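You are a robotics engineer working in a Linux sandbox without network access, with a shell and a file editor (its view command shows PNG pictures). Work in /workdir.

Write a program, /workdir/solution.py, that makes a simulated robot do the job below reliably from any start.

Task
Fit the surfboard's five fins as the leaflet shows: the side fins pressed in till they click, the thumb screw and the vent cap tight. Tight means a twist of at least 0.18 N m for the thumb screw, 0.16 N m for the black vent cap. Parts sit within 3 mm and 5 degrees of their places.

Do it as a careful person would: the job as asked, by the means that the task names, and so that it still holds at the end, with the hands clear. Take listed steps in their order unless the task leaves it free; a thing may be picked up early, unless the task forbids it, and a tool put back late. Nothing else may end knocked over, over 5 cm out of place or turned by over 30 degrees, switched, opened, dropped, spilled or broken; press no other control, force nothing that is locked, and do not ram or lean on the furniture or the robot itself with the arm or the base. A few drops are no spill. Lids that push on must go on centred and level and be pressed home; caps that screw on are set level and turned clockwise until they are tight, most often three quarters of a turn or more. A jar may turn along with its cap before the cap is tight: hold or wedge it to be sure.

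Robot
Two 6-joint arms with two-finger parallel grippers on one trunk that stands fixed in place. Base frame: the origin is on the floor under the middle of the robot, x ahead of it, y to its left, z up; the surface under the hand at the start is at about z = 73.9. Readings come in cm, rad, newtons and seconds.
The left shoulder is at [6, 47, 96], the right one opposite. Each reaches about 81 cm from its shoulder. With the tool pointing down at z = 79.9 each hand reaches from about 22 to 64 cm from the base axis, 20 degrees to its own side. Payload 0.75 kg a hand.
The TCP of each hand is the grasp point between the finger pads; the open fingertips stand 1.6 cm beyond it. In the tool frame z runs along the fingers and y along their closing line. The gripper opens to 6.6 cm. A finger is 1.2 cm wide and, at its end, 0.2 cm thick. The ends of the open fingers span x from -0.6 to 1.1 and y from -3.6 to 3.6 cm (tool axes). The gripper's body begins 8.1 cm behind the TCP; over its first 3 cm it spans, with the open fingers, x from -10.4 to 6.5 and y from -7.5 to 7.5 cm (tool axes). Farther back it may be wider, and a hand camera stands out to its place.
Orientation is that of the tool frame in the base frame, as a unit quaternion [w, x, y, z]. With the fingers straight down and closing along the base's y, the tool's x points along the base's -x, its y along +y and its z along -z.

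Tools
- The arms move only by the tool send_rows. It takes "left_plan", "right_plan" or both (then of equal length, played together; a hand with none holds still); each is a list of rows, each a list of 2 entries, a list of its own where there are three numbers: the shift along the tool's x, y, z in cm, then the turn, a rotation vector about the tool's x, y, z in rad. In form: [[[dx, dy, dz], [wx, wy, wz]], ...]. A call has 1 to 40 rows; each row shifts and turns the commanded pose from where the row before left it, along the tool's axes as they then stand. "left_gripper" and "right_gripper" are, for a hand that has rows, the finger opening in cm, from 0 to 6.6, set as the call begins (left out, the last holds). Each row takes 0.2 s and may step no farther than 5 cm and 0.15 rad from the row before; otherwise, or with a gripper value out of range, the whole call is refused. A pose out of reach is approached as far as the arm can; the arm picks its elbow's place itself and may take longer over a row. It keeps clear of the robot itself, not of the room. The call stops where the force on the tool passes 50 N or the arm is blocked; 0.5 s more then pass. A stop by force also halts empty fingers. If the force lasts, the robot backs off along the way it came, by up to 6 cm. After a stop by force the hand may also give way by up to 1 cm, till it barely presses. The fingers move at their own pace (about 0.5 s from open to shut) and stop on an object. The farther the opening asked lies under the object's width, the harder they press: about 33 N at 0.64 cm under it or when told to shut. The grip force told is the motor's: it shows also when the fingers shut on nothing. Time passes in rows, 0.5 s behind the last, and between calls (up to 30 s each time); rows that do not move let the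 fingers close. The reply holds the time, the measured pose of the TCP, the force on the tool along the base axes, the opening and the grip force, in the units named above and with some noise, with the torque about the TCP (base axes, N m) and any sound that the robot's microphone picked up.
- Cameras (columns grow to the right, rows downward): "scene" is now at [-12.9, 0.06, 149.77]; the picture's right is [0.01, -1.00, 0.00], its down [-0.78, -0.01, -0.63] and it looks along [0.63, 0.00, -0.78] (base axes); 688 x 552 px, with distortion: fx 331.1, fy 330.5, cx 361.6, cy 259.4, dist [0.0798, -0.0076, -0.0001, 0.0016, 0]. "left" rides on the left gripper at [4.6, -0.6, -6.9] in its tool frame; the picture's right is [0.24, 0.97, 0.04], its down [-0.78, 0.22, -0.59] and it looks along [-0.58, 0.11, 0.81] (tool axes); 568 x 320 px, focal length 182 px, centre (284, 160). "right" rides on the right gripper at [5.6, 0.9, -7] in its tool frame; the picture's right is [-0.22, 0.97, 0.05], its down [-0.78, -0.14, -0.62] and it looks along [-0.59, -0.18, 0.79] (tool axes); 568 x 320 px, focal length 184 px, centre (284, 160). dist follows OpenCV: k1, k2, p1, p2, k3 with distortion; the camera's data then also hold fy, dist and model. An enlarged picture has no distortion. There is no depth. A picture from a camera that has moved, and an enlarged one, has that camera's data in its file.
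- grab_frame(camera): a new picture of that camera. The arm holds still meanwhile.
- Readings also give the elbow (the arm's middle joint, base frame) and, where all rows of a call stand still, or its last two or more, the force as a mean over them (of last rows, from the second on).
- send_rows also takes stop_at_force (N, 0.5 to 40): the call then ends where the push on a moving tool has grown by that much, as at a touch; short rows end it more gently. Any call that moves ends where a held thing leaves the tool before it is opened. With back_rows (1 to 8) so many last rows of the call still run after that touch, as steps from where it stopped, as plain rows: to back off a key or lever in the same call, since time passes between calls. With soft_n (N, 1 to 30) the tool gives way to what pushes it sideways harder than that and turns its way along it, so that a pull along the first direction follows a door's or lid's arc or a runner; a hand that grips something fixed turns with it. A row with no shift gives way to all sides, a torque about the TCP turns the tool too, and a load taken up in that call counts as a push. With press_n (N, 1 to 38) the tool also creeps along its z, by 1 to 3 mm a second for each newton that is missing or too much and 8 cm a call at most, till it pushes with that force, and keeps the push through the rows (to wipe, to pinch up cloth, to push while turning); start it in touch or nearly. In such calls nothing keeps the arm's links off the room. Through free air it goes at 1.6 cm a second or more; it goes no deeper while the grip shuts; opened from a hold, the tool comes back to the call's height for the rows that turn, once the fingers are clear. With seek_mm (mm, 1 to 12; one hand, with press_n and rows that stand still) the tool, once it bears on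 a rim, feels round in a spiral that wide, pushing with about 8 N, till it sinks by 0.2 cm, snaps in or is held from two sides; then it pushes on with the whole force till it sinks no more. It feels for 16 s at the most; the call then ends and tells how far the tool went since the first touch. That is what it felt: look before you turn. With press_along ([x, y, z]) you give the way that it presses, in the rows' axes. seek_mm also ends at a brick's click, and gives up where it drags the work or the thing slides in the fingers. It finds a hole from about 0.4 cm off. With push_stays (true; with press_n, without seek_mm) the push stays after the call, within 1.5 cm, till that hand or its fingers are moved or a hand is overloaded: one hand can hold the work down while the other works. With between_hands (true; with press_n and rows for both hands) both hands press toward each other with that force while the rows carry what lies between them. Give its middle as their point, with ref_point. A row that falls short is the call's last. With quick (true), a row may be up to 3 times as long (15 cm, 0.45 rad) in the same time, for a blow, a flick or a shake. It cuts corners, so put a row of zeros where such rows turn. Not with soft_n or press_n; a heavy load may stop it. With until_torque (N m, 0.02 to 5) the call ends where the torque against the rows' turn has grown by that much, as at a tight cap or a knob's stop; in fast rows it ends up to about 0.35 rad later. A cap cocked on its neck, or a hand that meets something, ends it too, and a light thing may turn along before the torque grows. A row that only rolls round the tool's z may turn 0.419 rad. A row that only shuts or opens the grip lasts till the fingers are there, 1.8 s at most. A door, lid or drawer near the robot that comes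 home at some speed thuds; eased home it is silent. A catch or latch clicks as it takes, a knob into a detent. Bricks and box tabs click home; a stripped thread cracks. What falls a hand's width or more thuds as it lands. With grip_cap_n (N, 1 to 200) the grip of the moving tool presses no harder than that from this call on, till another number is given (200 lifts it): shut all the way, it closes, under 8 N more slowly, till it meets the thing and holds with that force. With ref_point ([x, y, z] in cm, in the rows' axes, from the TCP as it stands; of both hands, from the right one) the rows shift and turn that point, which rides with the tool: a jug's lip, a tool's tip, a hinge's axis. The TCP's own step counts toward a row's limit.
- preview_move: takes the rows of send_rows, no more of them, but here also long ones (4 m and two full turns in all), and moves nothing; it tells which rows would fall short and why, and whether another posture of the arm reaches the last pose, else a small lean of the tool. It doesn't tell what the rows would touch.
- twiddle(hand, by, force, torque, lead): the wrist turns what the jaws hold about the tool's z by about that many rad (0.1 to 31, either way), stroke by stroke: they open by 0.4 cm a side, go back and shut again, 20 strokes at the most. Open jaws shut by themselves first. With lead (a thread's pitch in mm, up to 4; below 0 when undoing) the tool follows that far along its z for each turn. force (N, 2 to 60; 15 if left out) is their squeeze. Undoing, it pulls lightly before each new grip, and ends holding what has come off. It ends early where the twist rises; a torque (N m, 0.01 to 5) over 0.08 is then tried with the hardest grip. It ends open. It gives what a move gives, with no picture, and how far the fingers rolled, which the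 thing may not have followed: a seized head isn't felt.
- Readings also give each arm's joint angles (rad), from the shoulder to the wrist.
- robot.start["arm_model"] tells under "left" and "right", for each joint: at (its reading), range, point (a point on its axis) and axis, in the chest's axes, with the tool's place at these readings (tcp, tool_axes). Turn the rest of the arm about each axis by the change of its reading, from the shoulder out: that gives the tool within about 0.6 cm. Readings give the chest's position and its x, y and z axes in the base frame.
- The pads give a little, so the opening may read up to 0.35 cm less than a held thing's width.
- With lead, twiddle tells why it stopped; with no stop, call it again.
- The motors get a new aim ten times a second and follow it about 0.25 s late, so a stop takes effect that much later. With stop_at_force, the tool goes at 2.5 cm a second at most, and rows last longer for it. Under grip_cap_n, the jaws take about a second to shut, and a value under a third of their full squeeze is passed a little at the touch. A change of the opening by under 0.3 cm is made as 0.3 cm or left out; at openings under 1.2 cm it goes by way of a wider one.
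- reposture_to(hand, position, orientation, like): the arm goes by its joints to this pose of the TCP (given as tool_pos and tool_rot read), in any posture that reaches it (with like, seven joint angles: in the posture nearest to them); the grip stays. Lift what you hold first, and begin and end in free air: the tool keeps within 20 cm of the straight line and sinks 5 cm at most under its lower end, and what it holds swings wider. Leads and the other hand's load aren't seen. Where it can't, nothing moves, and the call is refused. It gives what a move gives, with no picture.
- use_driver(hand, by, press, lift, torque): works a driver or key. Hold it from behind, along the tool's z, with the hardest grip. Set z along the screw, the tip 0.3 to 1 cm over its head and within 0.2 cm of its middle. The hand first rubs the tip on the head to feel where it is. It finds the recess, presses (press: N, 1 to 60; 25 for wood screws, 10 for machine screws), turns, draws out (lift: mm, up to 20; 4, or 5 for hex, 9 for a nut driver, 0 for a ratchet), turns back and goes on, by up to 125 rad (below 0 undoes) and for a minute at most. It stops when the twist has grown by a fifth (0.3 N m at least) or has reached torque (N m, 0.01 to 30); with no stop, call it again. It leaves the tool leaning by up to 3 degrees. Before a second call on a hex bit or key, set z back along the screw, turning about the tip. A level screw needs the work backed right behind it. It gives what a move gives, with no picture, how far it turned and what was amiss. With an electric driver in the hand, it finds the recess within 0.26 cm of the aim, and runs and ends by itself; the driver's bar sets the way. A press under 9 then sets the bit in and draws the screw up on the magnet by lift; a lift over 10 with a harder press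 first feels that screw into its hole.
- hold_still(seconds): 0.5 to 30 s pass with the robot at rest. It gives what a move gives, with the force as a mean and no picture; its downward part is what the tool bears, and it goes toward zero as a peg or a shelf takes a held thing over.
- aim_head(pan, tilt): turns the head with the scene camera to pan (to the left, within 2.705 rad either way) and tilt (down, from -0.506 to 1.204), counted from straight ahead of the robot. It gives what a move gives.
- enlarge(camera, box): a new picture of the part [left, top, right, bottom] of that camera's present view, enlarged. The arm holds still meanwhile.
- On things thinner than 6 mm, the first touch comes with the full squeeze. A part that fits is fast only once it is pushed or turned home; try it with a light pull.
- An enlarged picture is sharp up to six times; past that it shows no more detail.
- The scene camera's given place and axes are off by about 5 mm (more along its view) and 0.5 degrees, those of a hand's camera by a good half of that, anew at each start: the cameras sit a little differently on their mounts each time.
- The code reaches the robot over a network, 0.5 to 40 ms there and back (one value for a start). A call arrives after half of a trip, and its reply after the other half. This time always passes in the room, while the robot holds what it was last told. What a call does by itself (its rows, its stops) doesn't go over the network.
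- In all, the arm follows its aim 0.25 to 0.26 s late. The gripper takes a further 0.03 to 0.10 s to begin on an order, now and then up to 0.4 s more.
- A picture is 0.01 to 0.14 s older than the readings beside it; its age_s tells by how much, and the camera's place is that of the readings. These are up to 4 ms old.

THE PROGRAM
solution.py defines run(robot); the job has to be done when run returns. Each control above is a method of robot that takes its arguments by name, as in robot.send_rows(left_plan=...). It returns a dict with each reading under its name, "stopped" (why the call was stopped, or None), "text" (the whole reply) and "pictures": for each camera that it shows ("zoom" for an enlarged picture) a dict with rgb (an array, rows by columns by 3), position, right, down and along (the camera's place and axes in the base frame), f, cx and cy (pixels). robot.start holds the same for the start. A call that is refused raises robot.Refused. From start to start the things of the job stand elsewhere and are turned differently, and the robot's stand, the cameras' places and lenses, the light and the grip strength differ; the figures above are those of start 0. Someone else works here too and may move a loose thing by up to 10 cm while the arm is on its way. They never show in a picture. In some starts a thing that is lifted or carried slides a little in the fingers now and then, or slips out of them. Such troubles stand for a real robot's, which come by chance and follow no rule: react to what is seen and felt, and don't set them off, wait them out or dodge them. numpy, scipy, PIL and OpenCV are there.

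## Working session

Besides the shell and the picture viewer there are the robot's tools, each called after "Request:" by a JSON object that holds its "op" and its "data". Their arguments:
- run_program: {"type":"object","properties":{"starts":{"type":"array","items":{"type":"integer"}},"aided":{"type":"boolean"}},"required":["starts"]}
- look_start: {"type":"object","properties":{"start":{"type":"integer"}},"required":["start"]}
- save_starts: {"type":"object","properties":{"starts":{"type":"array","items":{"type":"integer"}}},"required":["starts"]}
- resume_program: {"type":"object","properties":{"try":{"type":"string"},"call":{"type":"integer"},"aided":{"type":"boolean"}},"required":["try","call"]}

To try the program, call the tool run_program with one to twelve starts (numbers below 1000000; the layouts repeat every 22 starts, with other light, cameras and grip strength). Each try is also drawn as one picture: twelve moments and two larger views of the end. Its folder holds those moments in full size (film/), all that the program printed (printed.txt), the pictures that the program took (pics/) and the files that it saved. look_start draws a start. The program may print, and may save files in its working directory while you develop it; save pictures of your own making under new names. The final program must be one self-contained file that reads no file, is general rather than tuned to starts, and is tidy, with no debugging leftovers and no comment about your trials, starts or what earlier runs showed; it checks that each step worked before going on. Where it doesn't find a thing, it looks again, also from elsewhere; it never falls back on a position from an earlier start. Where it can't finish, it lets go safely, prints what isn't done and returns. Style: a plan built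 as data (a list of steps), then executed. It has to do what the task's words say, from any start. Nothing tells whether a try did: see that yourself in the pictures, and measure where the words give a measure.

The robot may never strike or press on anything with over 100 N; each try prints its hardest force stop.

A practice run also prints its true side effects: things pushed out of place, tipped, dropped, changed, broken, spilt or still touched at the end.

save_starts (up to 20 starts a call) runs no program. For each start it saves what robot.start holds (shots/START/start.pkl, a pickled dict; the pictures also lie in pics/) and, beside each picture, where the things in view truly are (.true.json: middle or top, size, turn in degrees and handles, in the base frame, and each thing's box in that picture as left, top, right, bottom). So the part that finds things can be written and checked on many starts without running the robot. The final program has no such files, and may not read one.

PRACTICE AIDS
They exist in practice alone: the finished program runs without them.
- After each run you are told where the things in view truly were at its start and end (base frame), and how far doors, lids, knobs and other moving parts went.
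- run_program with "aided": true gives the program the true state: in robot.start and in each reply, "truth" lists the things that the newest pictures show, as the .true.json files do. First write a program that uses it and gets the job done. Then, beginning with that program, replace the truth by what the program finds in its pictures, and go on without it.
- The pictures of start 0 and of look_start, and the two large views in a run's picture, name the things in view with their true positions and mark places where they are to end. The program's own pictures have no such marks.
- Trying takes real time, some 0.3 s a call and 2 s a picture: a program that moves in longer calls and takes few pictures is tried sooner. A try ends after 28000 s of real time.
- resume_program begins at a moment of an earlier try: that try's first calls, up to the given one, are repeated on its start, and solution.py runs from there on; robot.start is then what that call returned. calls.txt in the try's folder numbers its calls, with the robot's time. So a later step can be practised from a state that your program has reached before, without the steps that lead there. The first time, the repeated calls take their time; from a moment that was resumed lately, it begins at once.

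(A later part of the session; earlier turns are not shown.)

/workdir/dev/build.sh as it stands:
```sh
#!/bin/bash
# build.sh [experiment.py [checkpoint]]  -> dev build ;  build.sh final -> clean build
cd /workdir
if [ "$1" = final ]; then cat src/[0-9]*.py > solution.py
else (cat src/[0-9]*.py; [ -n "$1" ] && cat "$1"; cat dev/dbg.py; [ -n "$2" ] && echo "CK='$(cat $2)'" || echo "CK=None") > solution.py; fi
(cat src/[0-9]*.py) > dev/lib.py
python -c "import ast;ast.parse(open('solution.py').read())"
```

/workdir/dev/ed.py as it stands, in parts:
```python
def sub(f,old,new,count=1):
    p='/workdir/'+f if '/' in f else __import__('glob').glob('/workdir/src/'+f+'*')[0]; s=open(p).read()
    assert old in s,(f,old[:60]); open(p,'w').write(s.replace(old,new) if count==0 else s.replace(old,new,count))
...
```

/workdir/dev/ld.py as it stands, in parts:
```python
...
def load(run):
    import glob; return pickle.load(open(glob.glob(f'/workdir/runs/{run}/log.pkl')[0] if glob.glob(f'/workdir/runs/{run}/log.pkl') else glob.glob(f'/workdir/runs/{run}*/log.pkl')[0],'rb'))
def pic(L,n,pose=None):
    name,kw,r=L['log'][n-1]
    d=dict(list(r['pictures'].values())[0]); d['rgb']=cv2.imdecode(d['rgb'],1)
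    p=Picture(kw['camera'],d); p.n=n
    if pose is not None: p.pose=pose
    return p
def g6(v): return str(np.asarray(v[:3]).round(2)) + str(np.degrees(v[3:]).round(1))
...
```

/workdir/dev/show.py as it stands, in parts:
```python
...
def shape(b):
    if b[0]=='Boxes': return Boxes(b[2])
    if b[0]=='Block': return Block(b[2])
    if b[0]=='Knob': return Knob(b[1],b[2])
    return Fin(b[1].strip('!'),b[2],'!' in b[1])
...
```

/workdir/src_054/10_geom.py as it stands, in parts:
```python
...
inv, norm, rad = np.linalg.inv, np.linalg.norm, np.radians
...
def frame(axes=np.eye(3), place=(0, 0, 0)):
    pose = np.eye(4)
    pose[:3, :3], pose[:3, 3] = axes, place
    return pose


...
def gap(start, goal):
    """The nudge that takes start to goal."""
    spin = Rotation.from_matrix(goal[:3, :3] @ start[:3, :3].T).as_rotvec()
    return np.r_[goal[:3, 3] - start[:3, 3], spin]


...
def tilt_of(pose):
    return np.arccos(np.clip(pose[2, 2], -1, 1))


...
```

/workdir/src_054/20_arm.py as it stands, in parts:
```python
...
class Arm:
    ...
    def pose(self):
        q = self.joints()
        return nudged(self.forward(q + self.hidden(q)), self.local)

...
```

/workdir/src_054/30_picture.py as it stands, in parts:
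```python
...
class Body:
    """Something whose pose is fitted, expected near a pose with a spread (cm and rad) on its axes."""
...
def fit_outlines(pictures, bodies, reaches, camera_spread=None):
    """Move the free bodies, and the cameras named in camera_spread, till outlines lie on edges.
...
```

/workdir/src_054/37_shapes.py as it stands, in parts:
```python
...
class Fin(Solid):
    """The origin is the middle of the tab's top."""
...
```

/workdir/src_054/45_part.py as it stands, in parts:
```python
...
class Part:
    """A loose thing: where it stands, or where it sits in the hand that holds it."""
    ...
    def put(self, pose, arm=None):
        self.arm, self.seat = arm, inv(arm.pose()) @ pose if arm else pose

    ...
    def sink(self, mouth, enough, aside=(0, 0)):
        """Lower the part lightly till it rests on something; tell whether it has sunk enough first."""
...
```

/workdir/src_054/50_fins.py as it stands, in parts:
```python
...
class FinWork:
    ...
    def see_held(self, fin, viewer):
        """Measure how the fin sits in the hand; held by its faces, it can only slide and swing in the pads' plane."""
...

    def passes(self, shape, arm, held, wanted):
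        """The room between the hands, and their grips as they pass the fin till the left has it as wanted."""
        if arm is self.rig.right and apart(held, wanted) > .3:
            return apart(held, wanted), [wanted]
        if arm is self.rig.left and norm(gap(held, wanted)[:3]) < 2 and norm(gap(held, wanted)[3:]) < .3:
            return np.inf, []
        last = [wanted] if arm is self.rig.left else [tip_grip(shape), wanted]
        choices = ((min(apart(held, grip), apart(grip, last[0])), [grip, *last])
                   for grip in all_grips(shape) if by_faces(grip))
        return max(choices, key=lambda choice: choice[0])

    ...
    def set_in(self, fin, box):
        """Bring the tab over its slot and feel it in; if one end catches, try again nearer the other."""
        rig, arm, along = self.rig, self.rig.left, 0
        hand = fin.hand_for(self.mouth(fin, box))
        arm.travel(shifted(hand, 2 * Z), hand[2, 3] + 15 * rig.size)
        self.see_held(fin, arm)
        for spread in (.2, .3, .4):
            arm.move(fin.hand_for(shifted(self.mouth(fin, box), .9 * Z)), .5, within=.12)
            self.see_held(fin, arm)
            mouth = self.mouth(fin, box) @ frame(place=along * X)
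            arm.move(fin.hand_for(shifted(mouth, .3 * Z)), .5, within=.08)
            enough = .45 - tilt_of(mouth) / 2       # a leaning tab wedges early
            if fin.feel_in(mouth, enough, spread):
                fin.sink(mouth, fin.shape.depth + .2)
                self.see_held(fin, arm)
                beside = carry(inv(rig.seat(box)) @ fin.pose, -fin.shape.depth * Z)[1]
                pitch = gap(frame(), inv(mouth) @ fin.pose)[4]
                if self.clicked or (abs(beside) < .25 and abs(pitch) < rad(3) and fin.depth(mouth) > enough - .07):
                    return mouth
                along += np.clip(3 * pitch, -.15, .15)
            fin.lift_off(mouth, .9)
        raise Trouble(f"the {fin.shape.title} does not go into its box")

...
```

```bash
cd /workdir && cat src/40_rig.py; ls runs/054_start143 | head -30
```

```text
# ---------------------------------------------------------------- calibration

BENCH_HEIGHT = 73.9
TRUNK = np.array([11, 13, 100])     # how far the robot's own trunk reaches ahead, aside and up


class Rig:
    """Both arms and the head camera, calibrated against the boxes of the strapped-down board."""

    # Stations from which a hand looks at the board: the place from the centre box, yaw, lean, side.
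    STATIONS = {
        "left": [((-8, 12, 19), 180, 0, 0), ((-3, 15, 18), 130, 10, 0), ((0, 17, 17), 90, 0, 0),
                 ((-6, 14, 17), 180, 5, -30), ((-3, 12, 15), -130, 20, 0), ((-2, 14, 18), -90, 15, 0),
                 ((2, 18, 14), -90, 55, 0), ((6, 18, 13), -90, 35, -15), ((-7, 14, 11), -90, 35, 0)],
        "right": [((-15, -21, 22), -135, 0, 0), ((-11, -17, 21), -90, -10, 0), ((-9, -18, 23), 180, 0, 25),
                  ((-8, -16, 24), 135, 45, 15), ((-6, -13, 25), 90, 75, 0), ((-3, -12, 22), 90, 55, 0),
                  ((-7, -14, 24), 80, 62, -15)]}

    def __init__(self, robot):
        self.link = Link(robot)
        self.left, self.right = Arm(self.link, "left"), Arm(self.link, "right")
        self.arms = {"left": self.left, "right": self.right}
        self.views = {side: Picture(side, robot.start["pictures"][side]) for side in self.arms}
        self.told_eyes = {side: arm.eye for side, arm in self.arms.items()}
        self.size, self.board, self.head = 1., None, None
        self.sightings, self.errors = [], np.zeros(47)
        self.carried = None     # the part that a hand is taking somewhere
        self.fitted = {}        # the fins' shapes, by the box that they stand in

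    def look(self, camera, points=None, most=6.):
        """A picture, enlarged round the points if any, with the camera's calibrated pose."""
        pose = self.head if camera == "scene" else self.arms[camera].pose() @ self.arms[camera].eye
        self.views[camera].pose = pose
        picture = self.link.picture(camera, None if points is None else self.views[camera].box_round(points, most))
        picture.pose = pose
        return picture

    def without_hands(self, picture):
        """The picture with the grippers' fingers blanked; for the head camera, all their parts."""
        for side, arm in self.arms.items():
            for loft in gripper_lofts(arm.reading("width"))[:4 if side == picture.camera else None]:
                if picture.camera in ("scene", side):
                    picture.hide(carry(arm.pose(), corners(loft)))
        return picture

    def landmarks(self):
        fins = [Body(shape, self.seat(box)) for box, shape in self.fitted.items()]
        return [Body(Boxes(self.size), self.board), *fins]

    def locate(self, arm):
        """Correct the pose of the hand that carries a part by what its camera shows of the board."""
        arm.local = np.zeros(6)
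        hand, picture, fits = arm.pose(), self.without_hands(self.look(arm.side)), []
        part = carry(self.carried.pose, self.carried.shape.points)
        picture.hide(np.r_[part + .1 * hand[:3, 1], part - .1 * hand[:3, 1]])
        for aside, reaches in ((0, (1.5, 1, .6)), (0, (.5,)), (.4, (.5,)), (-.4, (.5,))):
            picture.pose, marks = hand @ frame(place=aside * Y) @ arm.eye, self.landmarks()
            fit_outlines([picture], marks, (*reaches, .3, .15), {arm.side: (.25, .01)})
            fits.append((sum(mark.seen[arm.side] * len(mark.shape.points) for mark in marks), picture.pose))
        arm.local = gap(hand, max(fits, key=lambda fit: fit[0])[1] @ inv(arm.eye))

    def measure(self, body, where, arm=None, reaches=(.8, .5, .3, .15), least=.42, guesses=()):
        """Fit the body to new pictures of the head and the arm; give its pose and correct the arm's.

        If it fits badly where it is expected, the guesses are tried as its poses too."""
        points = carry(body.pose, body.shape.points)
        pictures = [self.look("scene", np.r_[points + 1.5, points - 1.5])]
        if arm:
            pictures.append(self.without_hands(self.look(arm.side)))
        eye, fits = pictures[-1].pose, []
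        for guess in (body.pose, *guesses):
            body.pose, body.expected, pictures[-1].pose = guess, guess, eye
            fit_outlines(pictures, [body, *self.landmarks()], reaches, arm and {arm.side: (.15, .004)})
            shares = list(body.seen.values())
            score = np.mean(shares) + .1 * (not fits)
            fits.append((score, max(shares), body.pose, pictures[-1].pose))
            if min(score, max(shares)) > .72:
                break
        _, seen, pose, eye = max(fits, key=lambda fit: fit[0])
        if seen < least:
            raise Missing(f"the {body.shape.title} is not to be seen {where}")
        if arm:
            arm.local = arm.local + gap(arm.pose(), eye @ inv(arm.eye))
        return pose

    def park(self, arm):
        """Take the hand up and out of the head camera's view of the work."""
        arm.travel(hand_pose(arm.shoulder + [24, 6, 12], 180), BENCH_HEIGHT + 29)

    def peer(self, arm, place):
        """Hold the hand high up so that its camera looks at the place."""
        way = (place - arm.shoulder)[:2]
        slant = np.clip(1.2 * (norm(way) - 38), 0, 42)
        sight = hand_pose(np.r_[place[:2], self.bench + 6], np.degrees(np.arctan2(-way[1], -way[0])), -slant)
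        arm.move(arm.reachable(backed(sight, 24 / np.cos(rad(slant))) @ frame(turn(rad(10) * Y))), grip=6.6)

    def surveys(self, points):
        """A picture of the points from the head and, if more is asked for, one from the right hand."""
        yield self.without_hands(self.look("scene", points))
        self.peer(self.right, points.mean(0))
        picture = self.without_hands(self.look("right"))
        self.park(self.right)
        yield picture

    def other(self, arm):
        return self.left if arm is self.right else self.right

    def draw_back(self):
        """Take each hand that carries nothing off the work."""
        if self.carried and not self.carried.is_in(self.carried.arm):
            self.carried.put(self.carried.pose)
            self.carried = None
        for arm in self.arms.values():
            arm.relax()
            if not self.carried or self.carried.arm is not arm:
                if arm.reading("width") > .3:
                    arm.grip(min(6.6, arm.reading("width") + 1.3))
                arm.move(arm.reachable(backed(arm.pose(), 5), 0), 1.)
                self.park(arm)

    def find_board(self):
        for arm in self.arms.values():
            self.park(arm)
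        for pan, tilt in ((.1, .85), (.4, .8), (-.2, .8)):
            self.link.act("aim_head", pan=pan, tilt=tilt)
            view = self.views["scene"] = self.link.picture("scene")
            self.head = view.told
            self.size, self.board = self.search_board(view)
            boxes = Boxes(self.size)
            picture = self.look("scene", carry(self.board, 1.15 * boxes.points + X))
            board = Body(boxes, self.board, (2, 2, 4, .01, .01, .1))
            fit_outlines([picture], [board], (1, .7, .4, .2))
            if board.seen["scene"] > .6:
                self.sight("scene", [picture], board.pose)
                self.first_board, self.first_size = self.board, self.size
                return self.adjust()
        raise Trouble("the board's fin boxes are not to be seen")

    @staticmethod
    def search_board(view, cell=.35):
        """Match the boxes' pattern against the dark marks in a view from above."""
        plan = grid((15, -25), (90, 80), BENCH_HEIGHT + Boxes.HEIGHT, cell)
        green = np.nan_to_num(sample(view.rgb, view.project(plan))[..., 1])
        dark = cv2.morphologyEx(green, cv2.MORPH_BLACKHAT, np.ones((13, 13)))
        span = np.arange(-66, 67) * cell
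        offsets = np.stack(np.broadcast_arrays(span[:, None], span, 0.), -1)
        best = (-1,)
        for size, yaw in itertools.product(np.arange(.86, 1.15, .025), rad(np.arange(-120, -59, 2))):
            spots = offsets @ turn(Z * yaw) / size - 9 * X
            pattern = sum((abs(spots[..., 0] - x) < length / 2) & (abs(spots[..., 1] - y) < width / 2)
                          for x, y, length, width in Boxes.PLACES.values())
            _, score, _, (column, row) = cv2.minMaxLoc(
                cv2.matchTemplate(dark, pattern.astype(np.float32), cv2.TM_CCOEFF_NORMED))
            if score > best[0]:
                best = score, size, upright(plan[row + 66, column + 66], yaw) @ frame(place=9 * size * X)
        return best[1:]

    def sight(self, camera, pictures, board_pose):
        """Note where the pictures put their camera against the board, if they show enough of it."""
        board = Body(Boxes(self.size), board_pose)
        fit_outlines(pictures, [board], (1, .8, .5), {camera: (1, .05)})
        eye = fit_outlines(pictures, [board], (.4, .25, .12), {camera: (3, .1)})[camera]
        if board.seen[camera] < .3:
            return False
        pose = inv(board_pose) @ eye.pose
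        pose[:3, 3] /= self.size
        doubt = eye.doubt + np.diag(np.repeat([.04, .002], 3) ** 2) * (camera in self.arms)
        joints = self.arms[camera].joints() if camera in self.arms else None
        self.sightings.append((camera, joints, pose, np.linalg.cholesky(inv(doubt)).T))
        return True

    def adjust(self):
        """Fit the board's pose and size and the errors of cameras and joints to all sightings."""
        per_arm = np.r_[.015, .015, .015, .05, .05, .05, 1e-5, .001, .002, .015, .015, 1e-5, [.2] * 3, [.003] * 3]
        spread = np.r_[5, 5, 5, .2, .1, .3, .3, .5, [.005] * 3, per_arm, per_arm]

        def take(errors):
            values = errors * spread
            self.board = nudged(self.first_board, np.r_[values[:3], 0, 0, values[3]])
            self.size = self.first_size * (1 + values[4])
            self.head = self.views["scene"].told @ nudged(frame(), values[5:11])
            for (side, arm), own in zip(self.arms.items(), values[11:].reshape(2, 3, 6)):
                arm.offset, arm.flex, arm.eye = own[0], own[1], nudged(self.told_eyes[side], own[2])

        def misfit(errors):
            take(errors)
            misses = [errors, [(self.bench - BENCH_HEIGHT) / .8]]
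            for camera, joints, pose, weights in self.sightings:
                arm = self.arms.get(camera)
                expected = arm.forward(joints + arm.hidden(joints)) @ arm.eye if arm else self.head
                miss = weights @ gap(expected, self.board @ frame(pose[:3, :3], pose[:3, 3] * self.size))
                misses.append(miss / (1 + miss @ miss / 25) ** .3)
            return np.concatenate(misses)

        self.errors = least_squares(misfit, self.errors, ftol=1e-4, max_nfev=25).x
        take(self.errors)

    @property
    def bench(self):
        return self.board[2, 3] - Boxes.HEIGHT * self.size

    def seat(self, name):
        """The pose of a box's mouth."""
        return self.board @ frame(place=self.size * np.r_[Boxes.PLACES[name][:2], 0])

    def over_board(self, points, margin=0.):
        """Which points lie over or under the board, widened by the margin."""
        x, y, _ = carry(inv(self.board), points).T
        half_widths = self.size * np.interp((x - margin) / self.size, *np.transpose(Boxes.HALF_WIDTHS), right=-99)
        return abs(y) - margin < half_widths

    def ground(self, points, margin=0.):
        """The height of the board or the bench at each of the points."""
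        return np.where(self.over_board(points, margin), self.board[2, 3], self.bench)

    def room(self, arm, hand, opening, obstacles, short=1):
        """About how far (cm) the arm keeps from things, the trunk and its joints' ends, coming that near the pose."""
        hands = [backed(hand, back) for back in (short, 3.5, 6)]
        points = np.concatenate([carry(each, gripper_points(opening)) for each in hands])
        heights = points[:, 2] - self.ground(points, .5)
        to_trunk = norm(np.maximum(abs(backed(hand, arm.hand)[:3, 3]) - TRUNK, 0)) - 6
        return min(30 * arm.leeway(hand, hands[-1]), to_trunk / 5, heights.min(),
                   *(clearance(each, opening, obstacles) for each in hands))

    def calibrate(self, side):
        """Look at the board from several stations and learn how the arm's readings are off."""
        arm, count = self.arms[side], 0
        for place, *angles in self.STATIONS[side]:
            pose = arm.reachable(hand_pose(self.board[:3, 3] + place, *angles), .1)
            if arm.leeway(pose) < .05:
                continue
            arm.move(pose, grip=6.6)
            if self.sight_board(arm):
                count += 1
                if count in (1, 3):
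                    self.adjust()
        if count < 4:
            raise Trouble(f"the {side} hand's camera does not find the board")
        self.adjust()
        self.park(arm)

    def sight_board(self, arm):
        boxes, picture = Boxes(self.size), self.without_hands(self.look(arm.side))
        swings = rad(list(itertools.product(np.arange(-11, 11.1, 1), np.arange(-11, 11.1, 1), np.arange(-8, 9, 2))))
        turned = np.tile(np.eye(4), (len(swings), 1, 1))
        turned[:, :3, :3] = turn(swings)
        best = turned[boxes.contrast(picture, turned @ inv(picture.pose) @ self.board).argmax()]
        seeming = carry(picture.pose @ best @ inv(picture.pose) @ self.board, 1.1 * boxes.points + X)
        pictures, box = [picture], picture.box_round(seeming)
        if box[2] - box[0] < .6 * picture.size[0]:
            pictures.append(self.without_hands(self.look(arm.side, seeming)))
        for each in pictures:
            each.pose = each.pose @ inv(best)
        return self.sight(arm.side, pictures, self.board)


calls.txt
ck_1009_press_the_far_rear_fin.bin
ck_1031_set_the_near_rear_fin_.bin
ck_1101_press_the_near_rear_fi.bin
ck_1104_set_the_far_front_fin_.bin
ck_149_seat_the_red_centre_fi.bin
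ck_152_bring_the_screw_holder.bin
ck_1553_press_the_far_front_fi.bin
ck_1575_set_the_near_front_fin.bin
ck_1653_press_the_near_front_f.bin
ck_190_set_the_thumb_screw_in.bin
ck_239_tighten_the_thumb_scre.bin
ck_50_set_the_red_centre_fin.bin
ck_711_set_the_vent_cap_in.bin
ck_759_tighten_the_vent_cap.bin
ck_891_put_the_screw_holder_b.bin
ck_930_set_the_far_rear_fin_i.bin
film
film.png
log.pkl
out.txt
pics
printed.txt
solution.py
```

```bash
cd /workdir/dev && cat > q30.py <<'E'
from ld import *
import sys,re,glob,os
for d in sorted(sum((glob.glob(f'/workdir/runs/{r}_*') for r in sys.argv[1:]),[])):
    lines=open(d+'/out.txt').read().split('\n'); todo=[]
    for i,l in enumerate(lines):
        if l.startswith('held') and re.match(r'sink (red|orange|yellow) False',lines[i-1]):
            todo.append((int(l.split()[1][1:]),float(lines[i-1].split()[-1]),lines[i+1].startswith('in '),l))
    if all(t[2] for t in todo): continue
    L=load(os.path.basename(d))
    for n,sunk,ok,l in todo:
        if ok: continue
        fs=[f for f in L['fits'] if f['n']==n]
        f=max(enumerate(fs),key=lambda x:np.mean(list(x[1]['bodies'][0][6].values()))+.1*(x[0]==0))[1]
        b=f['bodies'][0]; sh=Fin(b[1],b[2]); z=lambda p:p[2,3]
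        print(os.path.basename(d),n,b[1],'tilt %.0f sunk %.2f seen %.2f'%(np.degrees(tilt_of(b[3])),sunk,sunk+z(b[3])-z(b[4])),g6(gap(frame(),inv(b[3])@b[4])))
E
python q30.py 042 043 044 049 054
```

```text
043_start103 924 orange tilt 14 sunk 0.49 seen 0.30 [0.07 0.   0.19][ 0.5  0.4 -0.1]
043_start103 971 orange tilt 14 sunk 0.56 seen 0.31 [0.03 0.   0.26][ 0.6  0.6 -0.2]
043_start103 994 orange tilt 14 sunk 0.56 seen 0.33 [0.05 0.   0.24][ 0.5  0.4 -0.1]
043_start103 1036 orange tilt 14 sunk 0.46 seen 0.24 [-0.08  0.    0.23][ 0.5  1.3 -0.1]
049_start125 995 orange tilt 14 sunk 0.59 seen 0.91 [-0.09 -0.   -0.33][0.1 0.4 0.1]
049_start125 1026 orange tilt 13 sunk 0.71 seen -0.34 [0.21 0.   1.08][ 0.2 -0.1  0.1]
049_start125 1056 orange tilt 14 sunk 0.39 seen -0.02 [0.04 0.   0.43][0.1 0.  0.2]
049_start125 1183 orange tilt 13 sunk 0.86 seen -0.27 [ 0.2  -0.    1.16][-0.6 -0.8  0.2]
049_start125 1217 orange tilt 12 sunk 0.40 seen -0.26 [-0.01 -0.    0.68][-0.6 -0.3  0.2]
049_start125 1253 orange tilt 15 sunk 0.53 seen 0.69 [-0.05  0.   -0.16][ 0.4  1.1 -0.1]
049_start125 1289 orange tilt 14 sunk 0.53 seen 0.81 [-0.06 -0.   -0.29][0.1 0.8 0. ]
049_start125 1315 orange tilt 13 sunk 0.63 seen -0.25 [-0.39 -0.    0.91][-0.4  0.4  0.2]
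054_start138 1210 orange tilt 1 sunk 0.57 seen 0.28 [-0.79  0.    0.3 ][ 0.2  8.8 -0.1]
054_start143 1171 orange tilt 10 sunk 0.38 seen 0.23 [-0.52  0.    0.15][ 0.3  5.9 -0.1]
054_start143 1196 orange tilt 11 sunk 0.54 seen 0.27 [-0.15  0.    0.28][ 0.5  1.7 -0.2]
054_start143 1225 orange tilt 13 sunk 0.42 seen 0.21 [-0.22  0.    0.22][ 0.6  1.8 -0.2]
054_start143 1273 orange tilt 12 sunk 0.50 seen 0.20 [-0.16  0.    0.31][ 0.5  1.7 -0.1]
054_start143 1299 orange tilt 12 sunk 0.57 seen 0.29 [-0.26  0.    0.29][0.3 1.7 0.1]
054_start143 1322 orange tilt 13 sunk 0.52 seen 0.25 [-0.22  0.    0.28][0.3 1.9 0. ]
054_start143 1361 orange tilt 13 sunk 0.52 seen 0.27 [-0.17  0.    0.26][0.2 1.7 0.1]
054_start143 1390 orange tilt 13 sunk 0.48 seen 0.16 [-0.2   0.    0.33][ 0.4  1.7 -0.1]
054_start143 1418 orange tilt 13 sunk 0.43 seen 0.14 [-0.21  0.    0.3 ][ 0.5  1.5 -0.1]
054_start143 1500 orange tilt 10 sunk 0.56 seen 0.22 [-0.12  0.    0.35][ 0.2  1.9 -0. ]
```

```bash
cd /workdir && sed -n 80,135p src/37_shapes.py; cat src/30_picture.py
```

```text
        if not seated:
            foot = np.array([(1, 0, -.1), (1, 0, -1), (-1, 0, -1), (-1, 0, -.1)]) * (length / 2, 0, depth)
            edges += rim(foot, Y, tab / 2, .1, .2)
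        if name == "red":
            front, back, half, plate = self.PLATE
            sides = np.array([(back, half), (front, half), (front, -half), (back, -half)])
            edges += rim(np.insert(sides, 2, plate / 2, 1), Z, plate / 2, .03)
        super().__init__(name, size, edges)
        self.base, self.height, self.thick, self.depth = size * np.array([base, height, thick, depth])
        self.seated, self.title = seated, f"{name} fin"

    def spot(self, along, up):
        return np.array([along * self.base, 0, up * self.height])

    def filled(self):
        """Points all over the fin."""
        return np.linspace(self.points[::3], self.spot(.15, .4), 3, endpoint=False).reshape(-1, 3)

    def likeness(self, colours):
        hue, purity, light = hue_purity_light(colours)
        return ramp(abs(hue - np.clip(hue, *self.HUES[self.name])), 7, 0) * ramp(purity, .35, .9) * ramp(light, 25, 90)

    def fitting(self, inside, outside):
        """Colours are rated against the fin's own, which is the commonest fin-like one inside."""
        inner = np.nan_to_num(inside[:, :inside.shape[1] // 2 + 1]).reshape(-1, 3)
        weights = self.likeness(inner) ** 2
        own_hue, own_purity, _ = (weighted_median(values, weights) for values in hue_purity_light(inner))

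        def rating(colours):
            hue, purity, light = hue_purity_light(colours)
            return ramp(abs(hue - own_hue), 22, 6) * ramp(purity / (own_purity + .01), .15, .9) * ramp(light, 25, 70)

        return ramp(rating(inside) - rating(outside), 0, .4)


class Knob(Solid):
    """The thumb screw or the vent cap; the origin is the middle of its head."""

    ROUGH = .04
    # The head's radius and height, how far below its middle the tip is, that middle's height over
    # the holder's top, and how far the tip goes into its hole before the thread begins.
    KINDS = {"screw": [1.22, 1.25, 2.58, 1.18, .97], "vent": [1.38, 1.38, 1.9, .82, .73]}
    TITLES = {"screw": "thumb screw", "vent": "vent cap"}
    SPREAD = (.4, .4, .05, .01, .01, .001)      # of its pose about where it is expected

    def __init__(self, name, size):
        radius, height = self.KINDS[name][:2]
        super().__init__(name, size, rim(ring(0 * Z, radius, 36), Z, height / 2, .05))
        self.radius, self.height, self.depth, self.stored, self.entry = size * np.array(self.KINDS[name])
        self.CREASES, self.thick, self.title = name == "screw", 2 * self.radius, self.TITLES[name]

    def likeness(self, colours):
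        _, purity, light = hue_purity_light(colours)
        return ramp(light, 110, 60) if self.name == "vent" else ramp(purity, .4, .2)

    def fitting(self, inside, outside):
# ---------------------------------------------------------------- pictures

class Picture:
    """A picture and its camera; pose is the camera's, as told at first and corrected later."""

    def __init__(self, camera, data):
        self.camera, self.rgb = camera, np.array(data["rgb"], np.float32, order="C")
        left, _, right = np.linalg.svd(np.array([data["right"], data["down"], data["along"]]).T)
        self.told = self.pose = frame(left @ right, data["position"])
        self.focal = np.array([data["f"], data.get("fy", data["f"])])
        self.centre = np.array([data["cx"], data["cy"]]) - .5
        self.dist = data.get("dist")
        self.size = np.array(self.rgb.shape[1::-1])

    def pixels(self, seen):
        """Pixels of points given in the camera's frame."""
        flat = seen[..., :2] / np.maximum(seen[..., 2:], .05)
        if self.dist is not None:
            k1, k2, p1, p2, k3 = self.dist
            square = np.minimum((flat ** 2).sum(-1, keepdims=True), 3)
            flat = (flat * (1 + square * (k1 + square * (k2 + square * k3))
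                            + 2 * (flat @ [p2, p1])[..., None]) + square * [p2, p1])
        return flat * self.focal + self.centre

    def project(self, points):
        return self.pixels((points - self.pose[:3, 3]) @ self.pose[:3, :3])

    def rays(self, pixels):
        flat = (pixels - self.centre) / self.focal
        return unit(np.concatenate([flat, np.ones_like(flat[..., :1])], -1) @ self.pose[:3, :3].T)

    def slopes(self, points):
        """How the points' pixels change as the points move: n by 2 by 3."""
        steps = self.project(points[:, None] + .01 * np.eye(3)) - self.project(points)[:, None]
        return steps.transpose(0, 2, 1) / .01

    def box_round(self, points, most=6.):
        """The box to enlarge so that it shows the points."""
        pixels = np.clip(self.project(points), 0, self.size)
        low, high = pixels.min(0), pixels.max(0)
        half = self.size / 2 * np.clip(((high - low) / self.size).max(), 1 / most, .98)
        middle = np.clip((low + high) / 2, half, self.size - half - 1)
        return [int(value) for value in (*(middle - half), *(middle + half))]

    def hide(self, points):
        """Blank what the hull of the points covers."""
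        seen = carry(inv(self.pose), points)
        pixels = self.pixels(seen[seen[:, 2] > .5]).round().astype(np.int32)
        if len(pixels) > 2:
            cv2.fillConvexPoly(self.rgb, cv2.convexHull(pixels), (np.nan,) * 3)


def sample(image, pixels):
    """The image's values at the pixels; not a number outside it."""
    flat = np.clip(pixels.reshape(-1, 2), -9, 9999).astype(np.float32)
    block = np.resize(flat, (len(flat) // 1024 + 1, 1024, 2))
    values = cv2.remap(image, block, None, cv2.INTER_LINEAR, borderValue=(np.nan,) * 4)
    return values.reshape(-1, *image.shape[2:])[:len(flat)].reshape(pixels.shape[:-1] + image.shape[2:])


def blurred(image, sigma):
    return cv2.GaussianBlur(image.astype(np.float32), (0, 0), sigma)


def find_edges(picture, points, normals, reach, fitting):
    """Seek each outline point's edge across the outline, up to reach cm away.

    fitting(inside, outside) rates the colours on both sides from 0 to 1. Gives which points
    have an edge, the edges' pixels and the directions sought in."""
    slopes, starts = picture.slopes(points), picture.project(points)
    sight = points - picture.pose[:3, 3]
    along = unit(np.einsum("nij,nj->ni", slopes, np.cross(sight, normals)))
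    across = along[:, ::-1] * [1, -1]
    per_cm = np.einsum("ni,nij,nj->n", across, slopes, normals)
    across *= np.sign(per_cm)[:, None]
    span = np.clip(reach * picture.focal[0] / norm(sight, axis=1), 2, 70)
    steps = np.arange(-np.ceil(span.max()) - 5, np.ceil(span.max()) + 5.1, .5)
    lines = starts[:, None] + steps[:, None] * across[:, None]
    before, middle, after = (sample(picture.rgb, lines + k * along[:, None]) for k in (-1, 0, 1))
    colours, lengthwise = (before + middle + after) / 3, after - before
    inside, outside = colours[:, 2:-14], colours[:, 14:-2]
    change = np.nan_to_num(norm(colours[:, 10:-6] - colours[:, 6:-10], axis=2))
    aslant = norm(lengthwise[:, 9:-7] + lengthwise[:, 7:-9], axis=2) / 2 > .6 * change + 3
    peak = (change >= np.roll(change, 1, 1)) & (change >= np.roll(change, -1, 1)) & ~aslant
    near = np.maximum(1 - .6 * (steps[8:-8] / span[:, None]) ** 2, 0) * (abs(steps[8:-8]) <= span[:, None])
    fit = np.nan_to_num(fitting(inside, outside))
    score = peak * (fit > .3) * (change > 8) * fit * np.sqrt(change) * near
    rows, best = np.arange(len(points)), score.argmax(1)
    window = colours[rows[:, None], best[:, None] + np.arange(3, 14)]
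    first, jump = window[:, :2].mean(1), window[:, -2:].mean(1) - window[:, :2].mean(1)
    share = np.einsum("nkc,nc->nk", window[:, 2:-2] - first[:, None], jump) / ((jump ** 2).sum(1) + 1)[:, None]
    fine = 1.75 - np.clip(share, -.2, 1.2).sum(1) / 2
    found = (score[rows, best] > 0) & (abs(fine) < 1.2) & (sight @ picture.pose[:3, 2] > .5)
    return found, starts + (steps[best + 8] + fine)[:, None] * across, across


class Body:
    """Something whose pose is fitted, expected near a pose with a spread (cm and rad) on its axes."""

    def __init__(self, shape, pose, spread=None):
        self.shape, self.pose, self.expected = shape, pose, pose
        self.spread = None if spread is None else np.repeat(spread, 6 // len(spread))
        self.seen, self.doubt = {}, None


def fit_outlines(pictures, bodies, reaches, camera_spread=None):
    """Move the free bodies, and the cameras named in camera_spread, till outlines lie on edges.

    Each body's seen then holds, by camera, the share of its outline that lies on an edge, and
    doubt its pose's covariance. Gives the free cameras as bodies."""
    cameras = {p.camera: Body(None, p.pose, camera_spread[p.camera])
               for p in pictures if p.camera in (camera_spread or {})}
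    free = [body for body in (*bodies, *cameras.values()) if body.spread is not None]
    column = {body: slice(6 * k, 6 * k + 6) for k, body in enumerate(free)}
    pairs = [(p, body) for p, body in itertools.product(pictures, bodies) if body in column or p.camera in cameras]
    prior = np.zeros((6 * len(free),) * 2)
    for body in free:
        axes = np.kron(np.eye(2), body.expected[:3, :3])
        prior[column[body], column[body]] = axes @ np.diag(body.spread ** -2.) @ axes.T
    for reach in reaches:
        matches = []
        for picture, body in pairs:
            points, normals = body.shape.outline(carry(inv(body.pose), picture.pose[:3, 3]))
            found, edges, across = find_edges(picture, carry(body.pose, points), normals @ body.pose[:3, :3].T,
                                              reach, body.shape.fitting)
            matches.append((picture, body, points[found], edges[found], across[found], len(points)))
        for attempt in range(5):
            normal = prior.copy()
            pull = prior @ np.concatenate([gap(body.pose, body.expected) for body in free])
            for body in bodies:
                body.seen = {}
            for picture, body, points, edges, across, count in matches:
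                places = carry(body.pose, points)
                slope = np.einsum("ni,nij->nj", across, picture.slopes(places))
                miss = ((edges - picture.project(places)) * across).sum(1)
                per_cm = picture.focal[0] / norm(places - picture.pose[:3, 3], axis=1)
                noise = np.hypot(.4, body.shape.ROUGH * per_cm)
                tolerance = np.maximum(noise, reach * per_cm * .5 * .7 ** attempt)
                weight = .15 / noise ** 2 / (1 + (miss / tolerance / 1.5) ** 2) ** 2
                slopes = np.zeros((len(points), len(prior)))
                for mover, sign in ((body, 1), (cameras.get(picture.camera), -1)):
                    if mover in column:
                        slopes[:, column[mover]] = sign * np.c_[slope, np.cross(places - mover.pose[:3, 3], slope)]
                normal += slopes.T @ (slopes * weight[:, None])
                pull += slopes.T @ (miss * weight)
                share = (abs(miss) < 2.5 * noise).sum() / count
                body.seen[picture.camera] = max(share, body.seen.get(picture.camera, 0))
            doubt = inv(normal)
            for body in free:
                body.pose = nudged(body.pose, (doubt @ pull)[column[body]])
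                body.doubt = doubt[column[body], column[body]]
            for picture in pictures:
                if picture.camera in cameras:
                    picture.pose = cameras[picture.camera].pose
    return cameras
```

```bash
cd /workdir/dev && cat > q31.py <<'E'
from ld import *
import sys,re,glob,os,copy
from multiprocessing import Pool
def job(d):
    out=[]
    lines=open(d+'/out.txt').read().split('\n'); todo=[]
    for i,l in enumerate(lines):
        if l.startswith('held') and re.match(r'sink (red|orange|yellow) False',lines[i-1]):
            todo.append((int(l.split()[1][1:]),float(lines[i-1].split()[-1]),lines[i+1].startswith('in '),l))
    L=load(os.path.basename(d))
    for n,sunk,ok,l in todo:
        fs=[f for f in L['fits'] if f['n']==n]
        f0=fs[0]; b=f0['bodies'][0]
        f=max(enumerate(fs),key=lambda x:np.mean(list(x[1]['bodies'][0][6].values()))+.1*(x[0]==0))[1]
        res=[(b[3][2,3]-f['bodies'][0][4][2,3],np.degrees(gap(frame(),inv(b[3])@f['bodies'][0][4])[4]),f['bodies'][0][6]['scene'])]
        for mode in (0,1):
            sh=Fin(b[1],b[2],mode==0)
            if mode:
                k=sh.points[:,2]>-.05
                for a in ('points','rounding','outward','faces'): setattr(sh,a,getattr(sh,a)[k])
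            ps=[pic(L,p[0],p[2]) for p in f0['pics']]
            body=Body(sh,b[3],b[5]); fit_outlines(ps,[body],f0['reaches'])
            res.append((b[3][2,3]-body.pose[2,3],np.degrees(gap(frame(),inv(b[3])@body.pose)[4]),body.seen['scene']))
        out.append((os.path.basename(d),n,b[1],np.degrees(tilt_of(b[3])),sunk,ok,np.array(res)))
    return out
R=sum(Pool(6).map(job,sorted(sum((glob.glob(f'/workdir/runs/{r}_*') for r in sys.argv[1:]),[]))),[])
for r in R:
    if not r[5] or np.ptp(r[6][:,0])>.15: print(*r[:3],'%.0f %.2f'%r[3:5],r[5],*[x.round(2) for x in r[6]])
for name in ('red','orange','yellow'):
    A=np.array([r[6] for r in R if r[2]==name and r[5]]); print(name,len(A),'mean',*A.mean(0).round(2),'sd',*A.std(0).round(2),'min',A[:,:,2].min(0))
E
OMP_NUM_THREADS=1 python q31.py 043 044 049 054
```

```text
043_start103 924 orange 14 0.49 False [-0.19  0.39  0.7 ] [0.01 0.38 0.69] [0.02 0.37 0.83]
043_start103 971 orange 14 0.56 False [-0.25  0.57  0.67] [-0.04  0.49  0.71] [-0.04  0.49  0.84]
043_start103 994 orange 14 0.56 False [-0.23  0.36  0.66] [-0.02  0.36  0.69] [-0.02  0.36  0.81]
043_start103 1036 orange 14 0.46 False [-0.22  1.27  0.65] [0.03 0.32 0.7 ] [0.03 0.33 0.83]
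049_start125 995 orange 14 0.59 False [0.32 0.37 0.61] [0.31 0.36 0.71] [0.32 0.36 0.85]
049_start125 1026 orange 13 0.71 False [-1.05 -0.11  0.82] [-1.04 -0.13  0.72] [-1.04 -0.13  0.86]
049_start125 1056 orange 14 0.39 False [-0.41  0.01  0.82] [-0.41 -0.    0.72] [-0.4  -0.01  0.85]
049_start125 1183 orange 13 0.86 False [-1.13 -0.76  0.75] [-1.27 -0.78  0.72] [-1.27 -0.78  0.86]
049_start125 1217 orange 12 0.40 False [-0.66 -0.32  0.72] [-0.82 -0.32  0.73] [-0.82 -0.31  0.88]
049_start125 1253 orange 15 0.53 False [0.16 1.12 0.58] [0.36 0.39 0.72] [0.37 0.39 0.86]
049_start125 1289 orange 14 0.53 False [0.28 0.85 0.55] [0.34 0.67 0.71] [0.35 0.66 0.85]
049_start125 1315 orange 13 0.63 False [-0.88  0.44  0.7 ] [-1.    0.4   0.71] [-1.    0.4   0.84]
049_start125 1360 orange 14 0.54 True [-0.28  1.85  0.65] [-0.    0.66  0.7 ] [0.   0.67 0.86]
054_start138 1210 orange 1 0.57 False [-0.29  8.78  0.72] [-0.28  8.7   0.7 ] [-0.27  8.69  0.83]
054_start143 1171 orange 10 0.38 False [-0.15  5.94  0.73] [-0.11  5.81  0.72] [-0.11  5.82  0.86]
054_start143 1196 orange 11 0.54 False [-0.27  1.72  0.54] [0.08 0.18 0.73] [0.09 0.18 0.87]
054_start143 1225 orange 13 0.42 False [-0.21  1.78  0.54] [0.12 0.39 0.72] [0.12 0.39 0.88]
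054_start143 1273 orange 12 0.50 False [-0.3   1.67  0.58] [0.04 0.24 0.72] [0.04 0.24 0.87]
054_start143 1299 orange 12 0.57 False [-0.28  1.69  0.61] [0.04 0.22 0.69] [0.04 0.21 0.83]
054_start143 1322 orange 13 0.52 False [-0.27  1.93  0.64] [0.04 0.5  0.69] [0.04 0.5  0.82]
054_start143 1361 orange 13 0.52 False [-0.25  1.7   0.6 ] [0.05 0.29 0.68] [0.05 0.28 0.82]
054_start143 1390 orange 13 0.48 False [-0.32  1.73  0.62] [-0.    0.38  0.71] [0.   0.38 0.87]
054_start143 1418 orange 13 0.43 False [-0.29  1.45  0.6 ] [0.02 0.09 0.71] [0.03 0.09 0.87]
054_start143 1500 orange 10 0.56 False [-0.34  1.89  0.54] [0.02 0.12 0.69] [0.02 0.13 0.81]
red 48 mean [0.   0.37 0.57] [0.   0.38 0.73] [0.   0.37 0.79] sd [0.04 0.23 0.02] [0.05 0.22 0.05] [0.04 0.22 0.02] min [0.52  0.627 0.722]
orange 92 mean [0.01 0.25 0.61] [0.01 0.21 0.75] [0.01 0.22 0.86] sd [0.07 0.34 0.03] [0.06 0.31 0.04] [0.06 0.3  0.04] min [0.435 0.566 0.661]
yellow 92 mean [-0.    0.22  0.58] [-0.    0.2   0.72] [-0.    0.2   0.81] sd [0.06 0.3  0.03] [0.06 0.31 0.04] [0.06 0.3  0.04] min [0.519 0.636 0.734]
```

```bash
cd /workdir/dev && cat > p1.py <<'E'
from ed import *
sub('50','''                fin.sink(mouth, fin.shape.depth + .2)
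                self.see_held(fin, arm)
''','''                fin.sink(mouth, fin.shape.depth + .2)
                self.see_sunk(fin)
''')
sub('50','''    def passes(self, shape, arm, held, wanted):''','''    def see_sunk(self, fin):
        """Measure the held fin by its blade alone, as the slot hides its tab."""
        blade = Part(self.rig, Fin(fin.shape.name, fin.shape.size, True), fin.pose)
        blade.put(fin.pose, fin.arm)
        self.see_held(blade, fin.arm)
        fin.put(blade.pose, fin.arm)

    def passes(self, shape, arm, held, wanted):''')
E
python p1.py; cd ..; diff -r src src_054; dev/build.sh dev/e5.py runs/054_start143/ck_1104_set_the_far_front_fin_.bin; cat src/70_plan.py
```

```text
diff -r src/50_fins.py src_054/50_fins.py
216,222d215
<     def see_sunk(self, fin):
<         """Measure the held fin by its blade alone, as the slot hides its tab."""
<         blade = Part(self.rig, Fin(fin.shape.name, fin.shape.size, True), fin.pose)
<         blade.put(fin.pose, fin.arm)
<         self.see_held(blade, fin.arm)
<         fin.put(blade.pose, fin.arm)
< 
293c286
<                 self.see_sunk(fin)
---
>                 self.see_held(fin, arm)
# ---------------------------------------------------------------- the job

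ATTEMPTS = 6


def make_plan(rig, fins, knobs):
    """The steps in the leaflet's order: what each is called, what does it, and with which arguments."""
    plan = [
        ("find the board", rig.find_board, ()),
        ("calibrate the left arm", rig.calibrate, ("left",)),
        ("calibrate the right arm", rig.calibrate, ("right",)),
        ("find the screw holder", knobs.find_holder, ()),
        ("set the red centre fin in", fins.insert, ("centre",)),
        ("seat the red centre fin", fins.press_home, ("centre", False)),
        ("bring the screw holder within reach", knobs.fetch_holder, ()),
        ("set the thumb screw in", knobs.insert, ("screw",)),
        ("tighten the thumb screw", knobs.tighten, ("screw", .18)),
        ("set the vent cap in", knobs.insert, ("vent",)),
        ("tighten the vent cap", knobs.tighten, ("vent", .16)),
        ("put the screw holder back", knobs.return_holder, ()),
    ]
    for box in ("far rear", "near rear", "far front", "near front"):
        plan += [(f"set the {box} fin in", fins.insert, (box,)),
                 (f"press the {box} fin till it clicks", fins.press_home, (box, True))]
    return plan


def carry_out(rig, title, action, arguments):
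    """Do one step; after a trouble, draw the hands back and go on from what is then seen."""
    for _ in range(ATTEMPTS):
        try:
            action(*arguments)
            return True
        except Trouble as trouble:
            print(f"{title}: {trouble}")
        with contextlib.suppress(Trouble):
            rig.draw_back()
    return False


def let_go(rig, fins):
    """Lower what is still carried onto the board where there is room, open the fingers and take the hands away."""
    if part := rig.carried:
        obstacles = np.r_[fins.obstacles(), fins.clutter]
        goals = [frame(part.pose[:3, :3], carry(rig.board, (x, -7.5, part.shape.depth))) for x in (6, 0, -6, -12, -18)]
        with contextlib.suppress(Trouble):
            part.set_down(max(goals, key=lambda goal: rig.room(part.arm, part.hand_for(goal), 4, obstacles, 3)))
    rig.carried = None
    with contextlib.suppress(Trouble):
        rig.draw_back()


def run(robot):
    rig = Rig(robot)
    fins = FinWork(rig)
    plan = make_plan(rig, fins, KnobWork(rig, fins))
    for number, step in enumerate(plan):
        if not carry_out(rig, *step):
            let_go(rig, fins)
            print("Not done: " + "; ".join(title for title, _, _ in plan[number:]) + ".")
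            return
    print("All five fins are fitted, and the thumb screw and the vent cap are tight.")
```

Request:
{"op": "resume_program", "data": {"try": "054_start143", "call": 1104}}

```text
start 143: the program ran to its end; ended at 2040 s after 181 calls; force stops 0; side effects: none; picture: runs/055_start143/film.png
truly, at the start (base frame, cm): red centre fin middle [57.5, -1.8, 81.7], turned -84.0 degrees; orange fin middle [34.1, -6.3, 80.7], turned -84.0 degrees; orange fin middle [39.9, -5.7, 80.7], turned -84.0 degrees; yellow fin middle [45.6, -4.8, 79.4], turned -82.0 degrees; yellow fin middle [51.4, -4.2, 79.4], turned -84.0 degrees; thumb screw middle [50.2, -23.9, 76.0], turned 44.0 degrees; black vent cap middle [56.0, -23.6, 76.0], turned 67.0 degrees; fin holder middle [45.5, -3.9, 74.7], turned -84.0 degrees; screw holder middle [53.1, -23.8, 74.6], turned -86.0 degrees
truly, at the end (base frame, cm): red centre fin middle [53.2, 18.2, 87.9], turned -91.0 degrees; orange fin middle [38.9, 33.4, 86.9], turned -91.0 degrees; orange fin middle [68.0, 32.8, 86.9], turned -91.0 degrees; yellow fin middle [42.3, 21.0, 85.6], turned -91.0 degrees; yellow fin middle [64.1, 20.6, 85.6], turned -91.0 degrees; thumb screw middle [53.3, 27.1, 82.8], turned -148.0 degrees; black vent cap middle [53.6, 40.2, 82.4], turned 127.0 degrees
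DONE
```

```bash
cd /workdir && grep -v "^#\|^top" runs/055_start143/out.txt | cut -c1-130; grep -c snap runs/055_start143/out.txt; dev/build.sh final; wc solution.py; python -m pyflakes solution.py 2>&1 | head; grep -n "dbg\|open(\|pickle\|truth" solution.py; cp -r src src_056
```

```text
STEP #0 set the far front fin in
take #16 orange right [-4.56 0.05 9.01][ 179.9 55.4 -179.8] 0.52
drawn 0.00
held #23 orange slid [ 0.04 -0.15 0.01][ 0.2 -0.2 0.2] local [ 0.04 -0.08 -0.06] 1 [0.82 0.72] [0.82 0.72]
held #29 orange slid [-0.16 0.04 0.1 ][-0.6 -0.1 2.1] local [ 0.41 -0.01 0.08] 1 [0.55 0.79] [0.55 0.79]
take #32 orange left [-2.89 -0.01 4.48][ -0.2 -35. -179.9] 0.55
held #40 orange slid [ 0.03 0. -0.19][ 0.2 0.6 -0.2] local None 1 [0.84] [0.84]
held #50 orange slid [ 0.06 -0.01 -0.04][ 0.2 -0.3 -0.3] local None 1 [0.83] [0.83]
sink orange True 0.36
sink orange False 0.53
held #71 orange slid [-0.02 0. -0.02][ 0.2 -0.1 -0.1] local None 41 [0.71] [0.71]
in far front tilt 10.50
STEP #83 press the far front fin till it clicks
final far front [0.13 0.01 0.09][2.3 0.2 0.1] False
final far front [0.04 0. 0.03][0.7 0.1 0.3] True
STEP #104 set the near front fin in
take #117 orange right [-4.3 -0.14 8.91][-179.9 55. 179.8] 0.52
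drawn 0.00
held #126 orange slid [ 0.13 -0.19 0.06][ 0.4 0.1 -0. ] local [ 0. -0.04 -0.03] 1 [0.84 0.75] [0.84 0.75]
held #135 orange slid [-0.03 -0.15 0.02][ 0.3 -0.1 0.1] local [ 0.09 -0.04 -0.11] 1 [0.74 0.62] [0.74 0.62]
take #138 orange left [-2.89 0.03 4.36][ -0.1 -35.2 180. ] 0.55
held #146 orange slid [ 0.07 0. -0.01][ 0.2 -0.1 -0.2] local None 1 [0.84] [0.84]
held #151 orange slid [-0.06 0. 0.09][ 0.3 0. -0.3] local None 1 [0.84] [0.84]
sink orange True 0.54
sink orange False 1.25
held #169 orange slid [ 0.15 -0.02 -0.12][-0.1 -0.3 -0.3] local None 4 [0.71] [0.73]
in near front tilt 0.00
STEP #178 press the near front fin till it clicks
final near front [0.02 0. 0.05][0.2 0.1 0.4] True
DONE
cpu 11.82
2
  1959  11922 100559 solution.py
python3.13: No module named pyflakes
```

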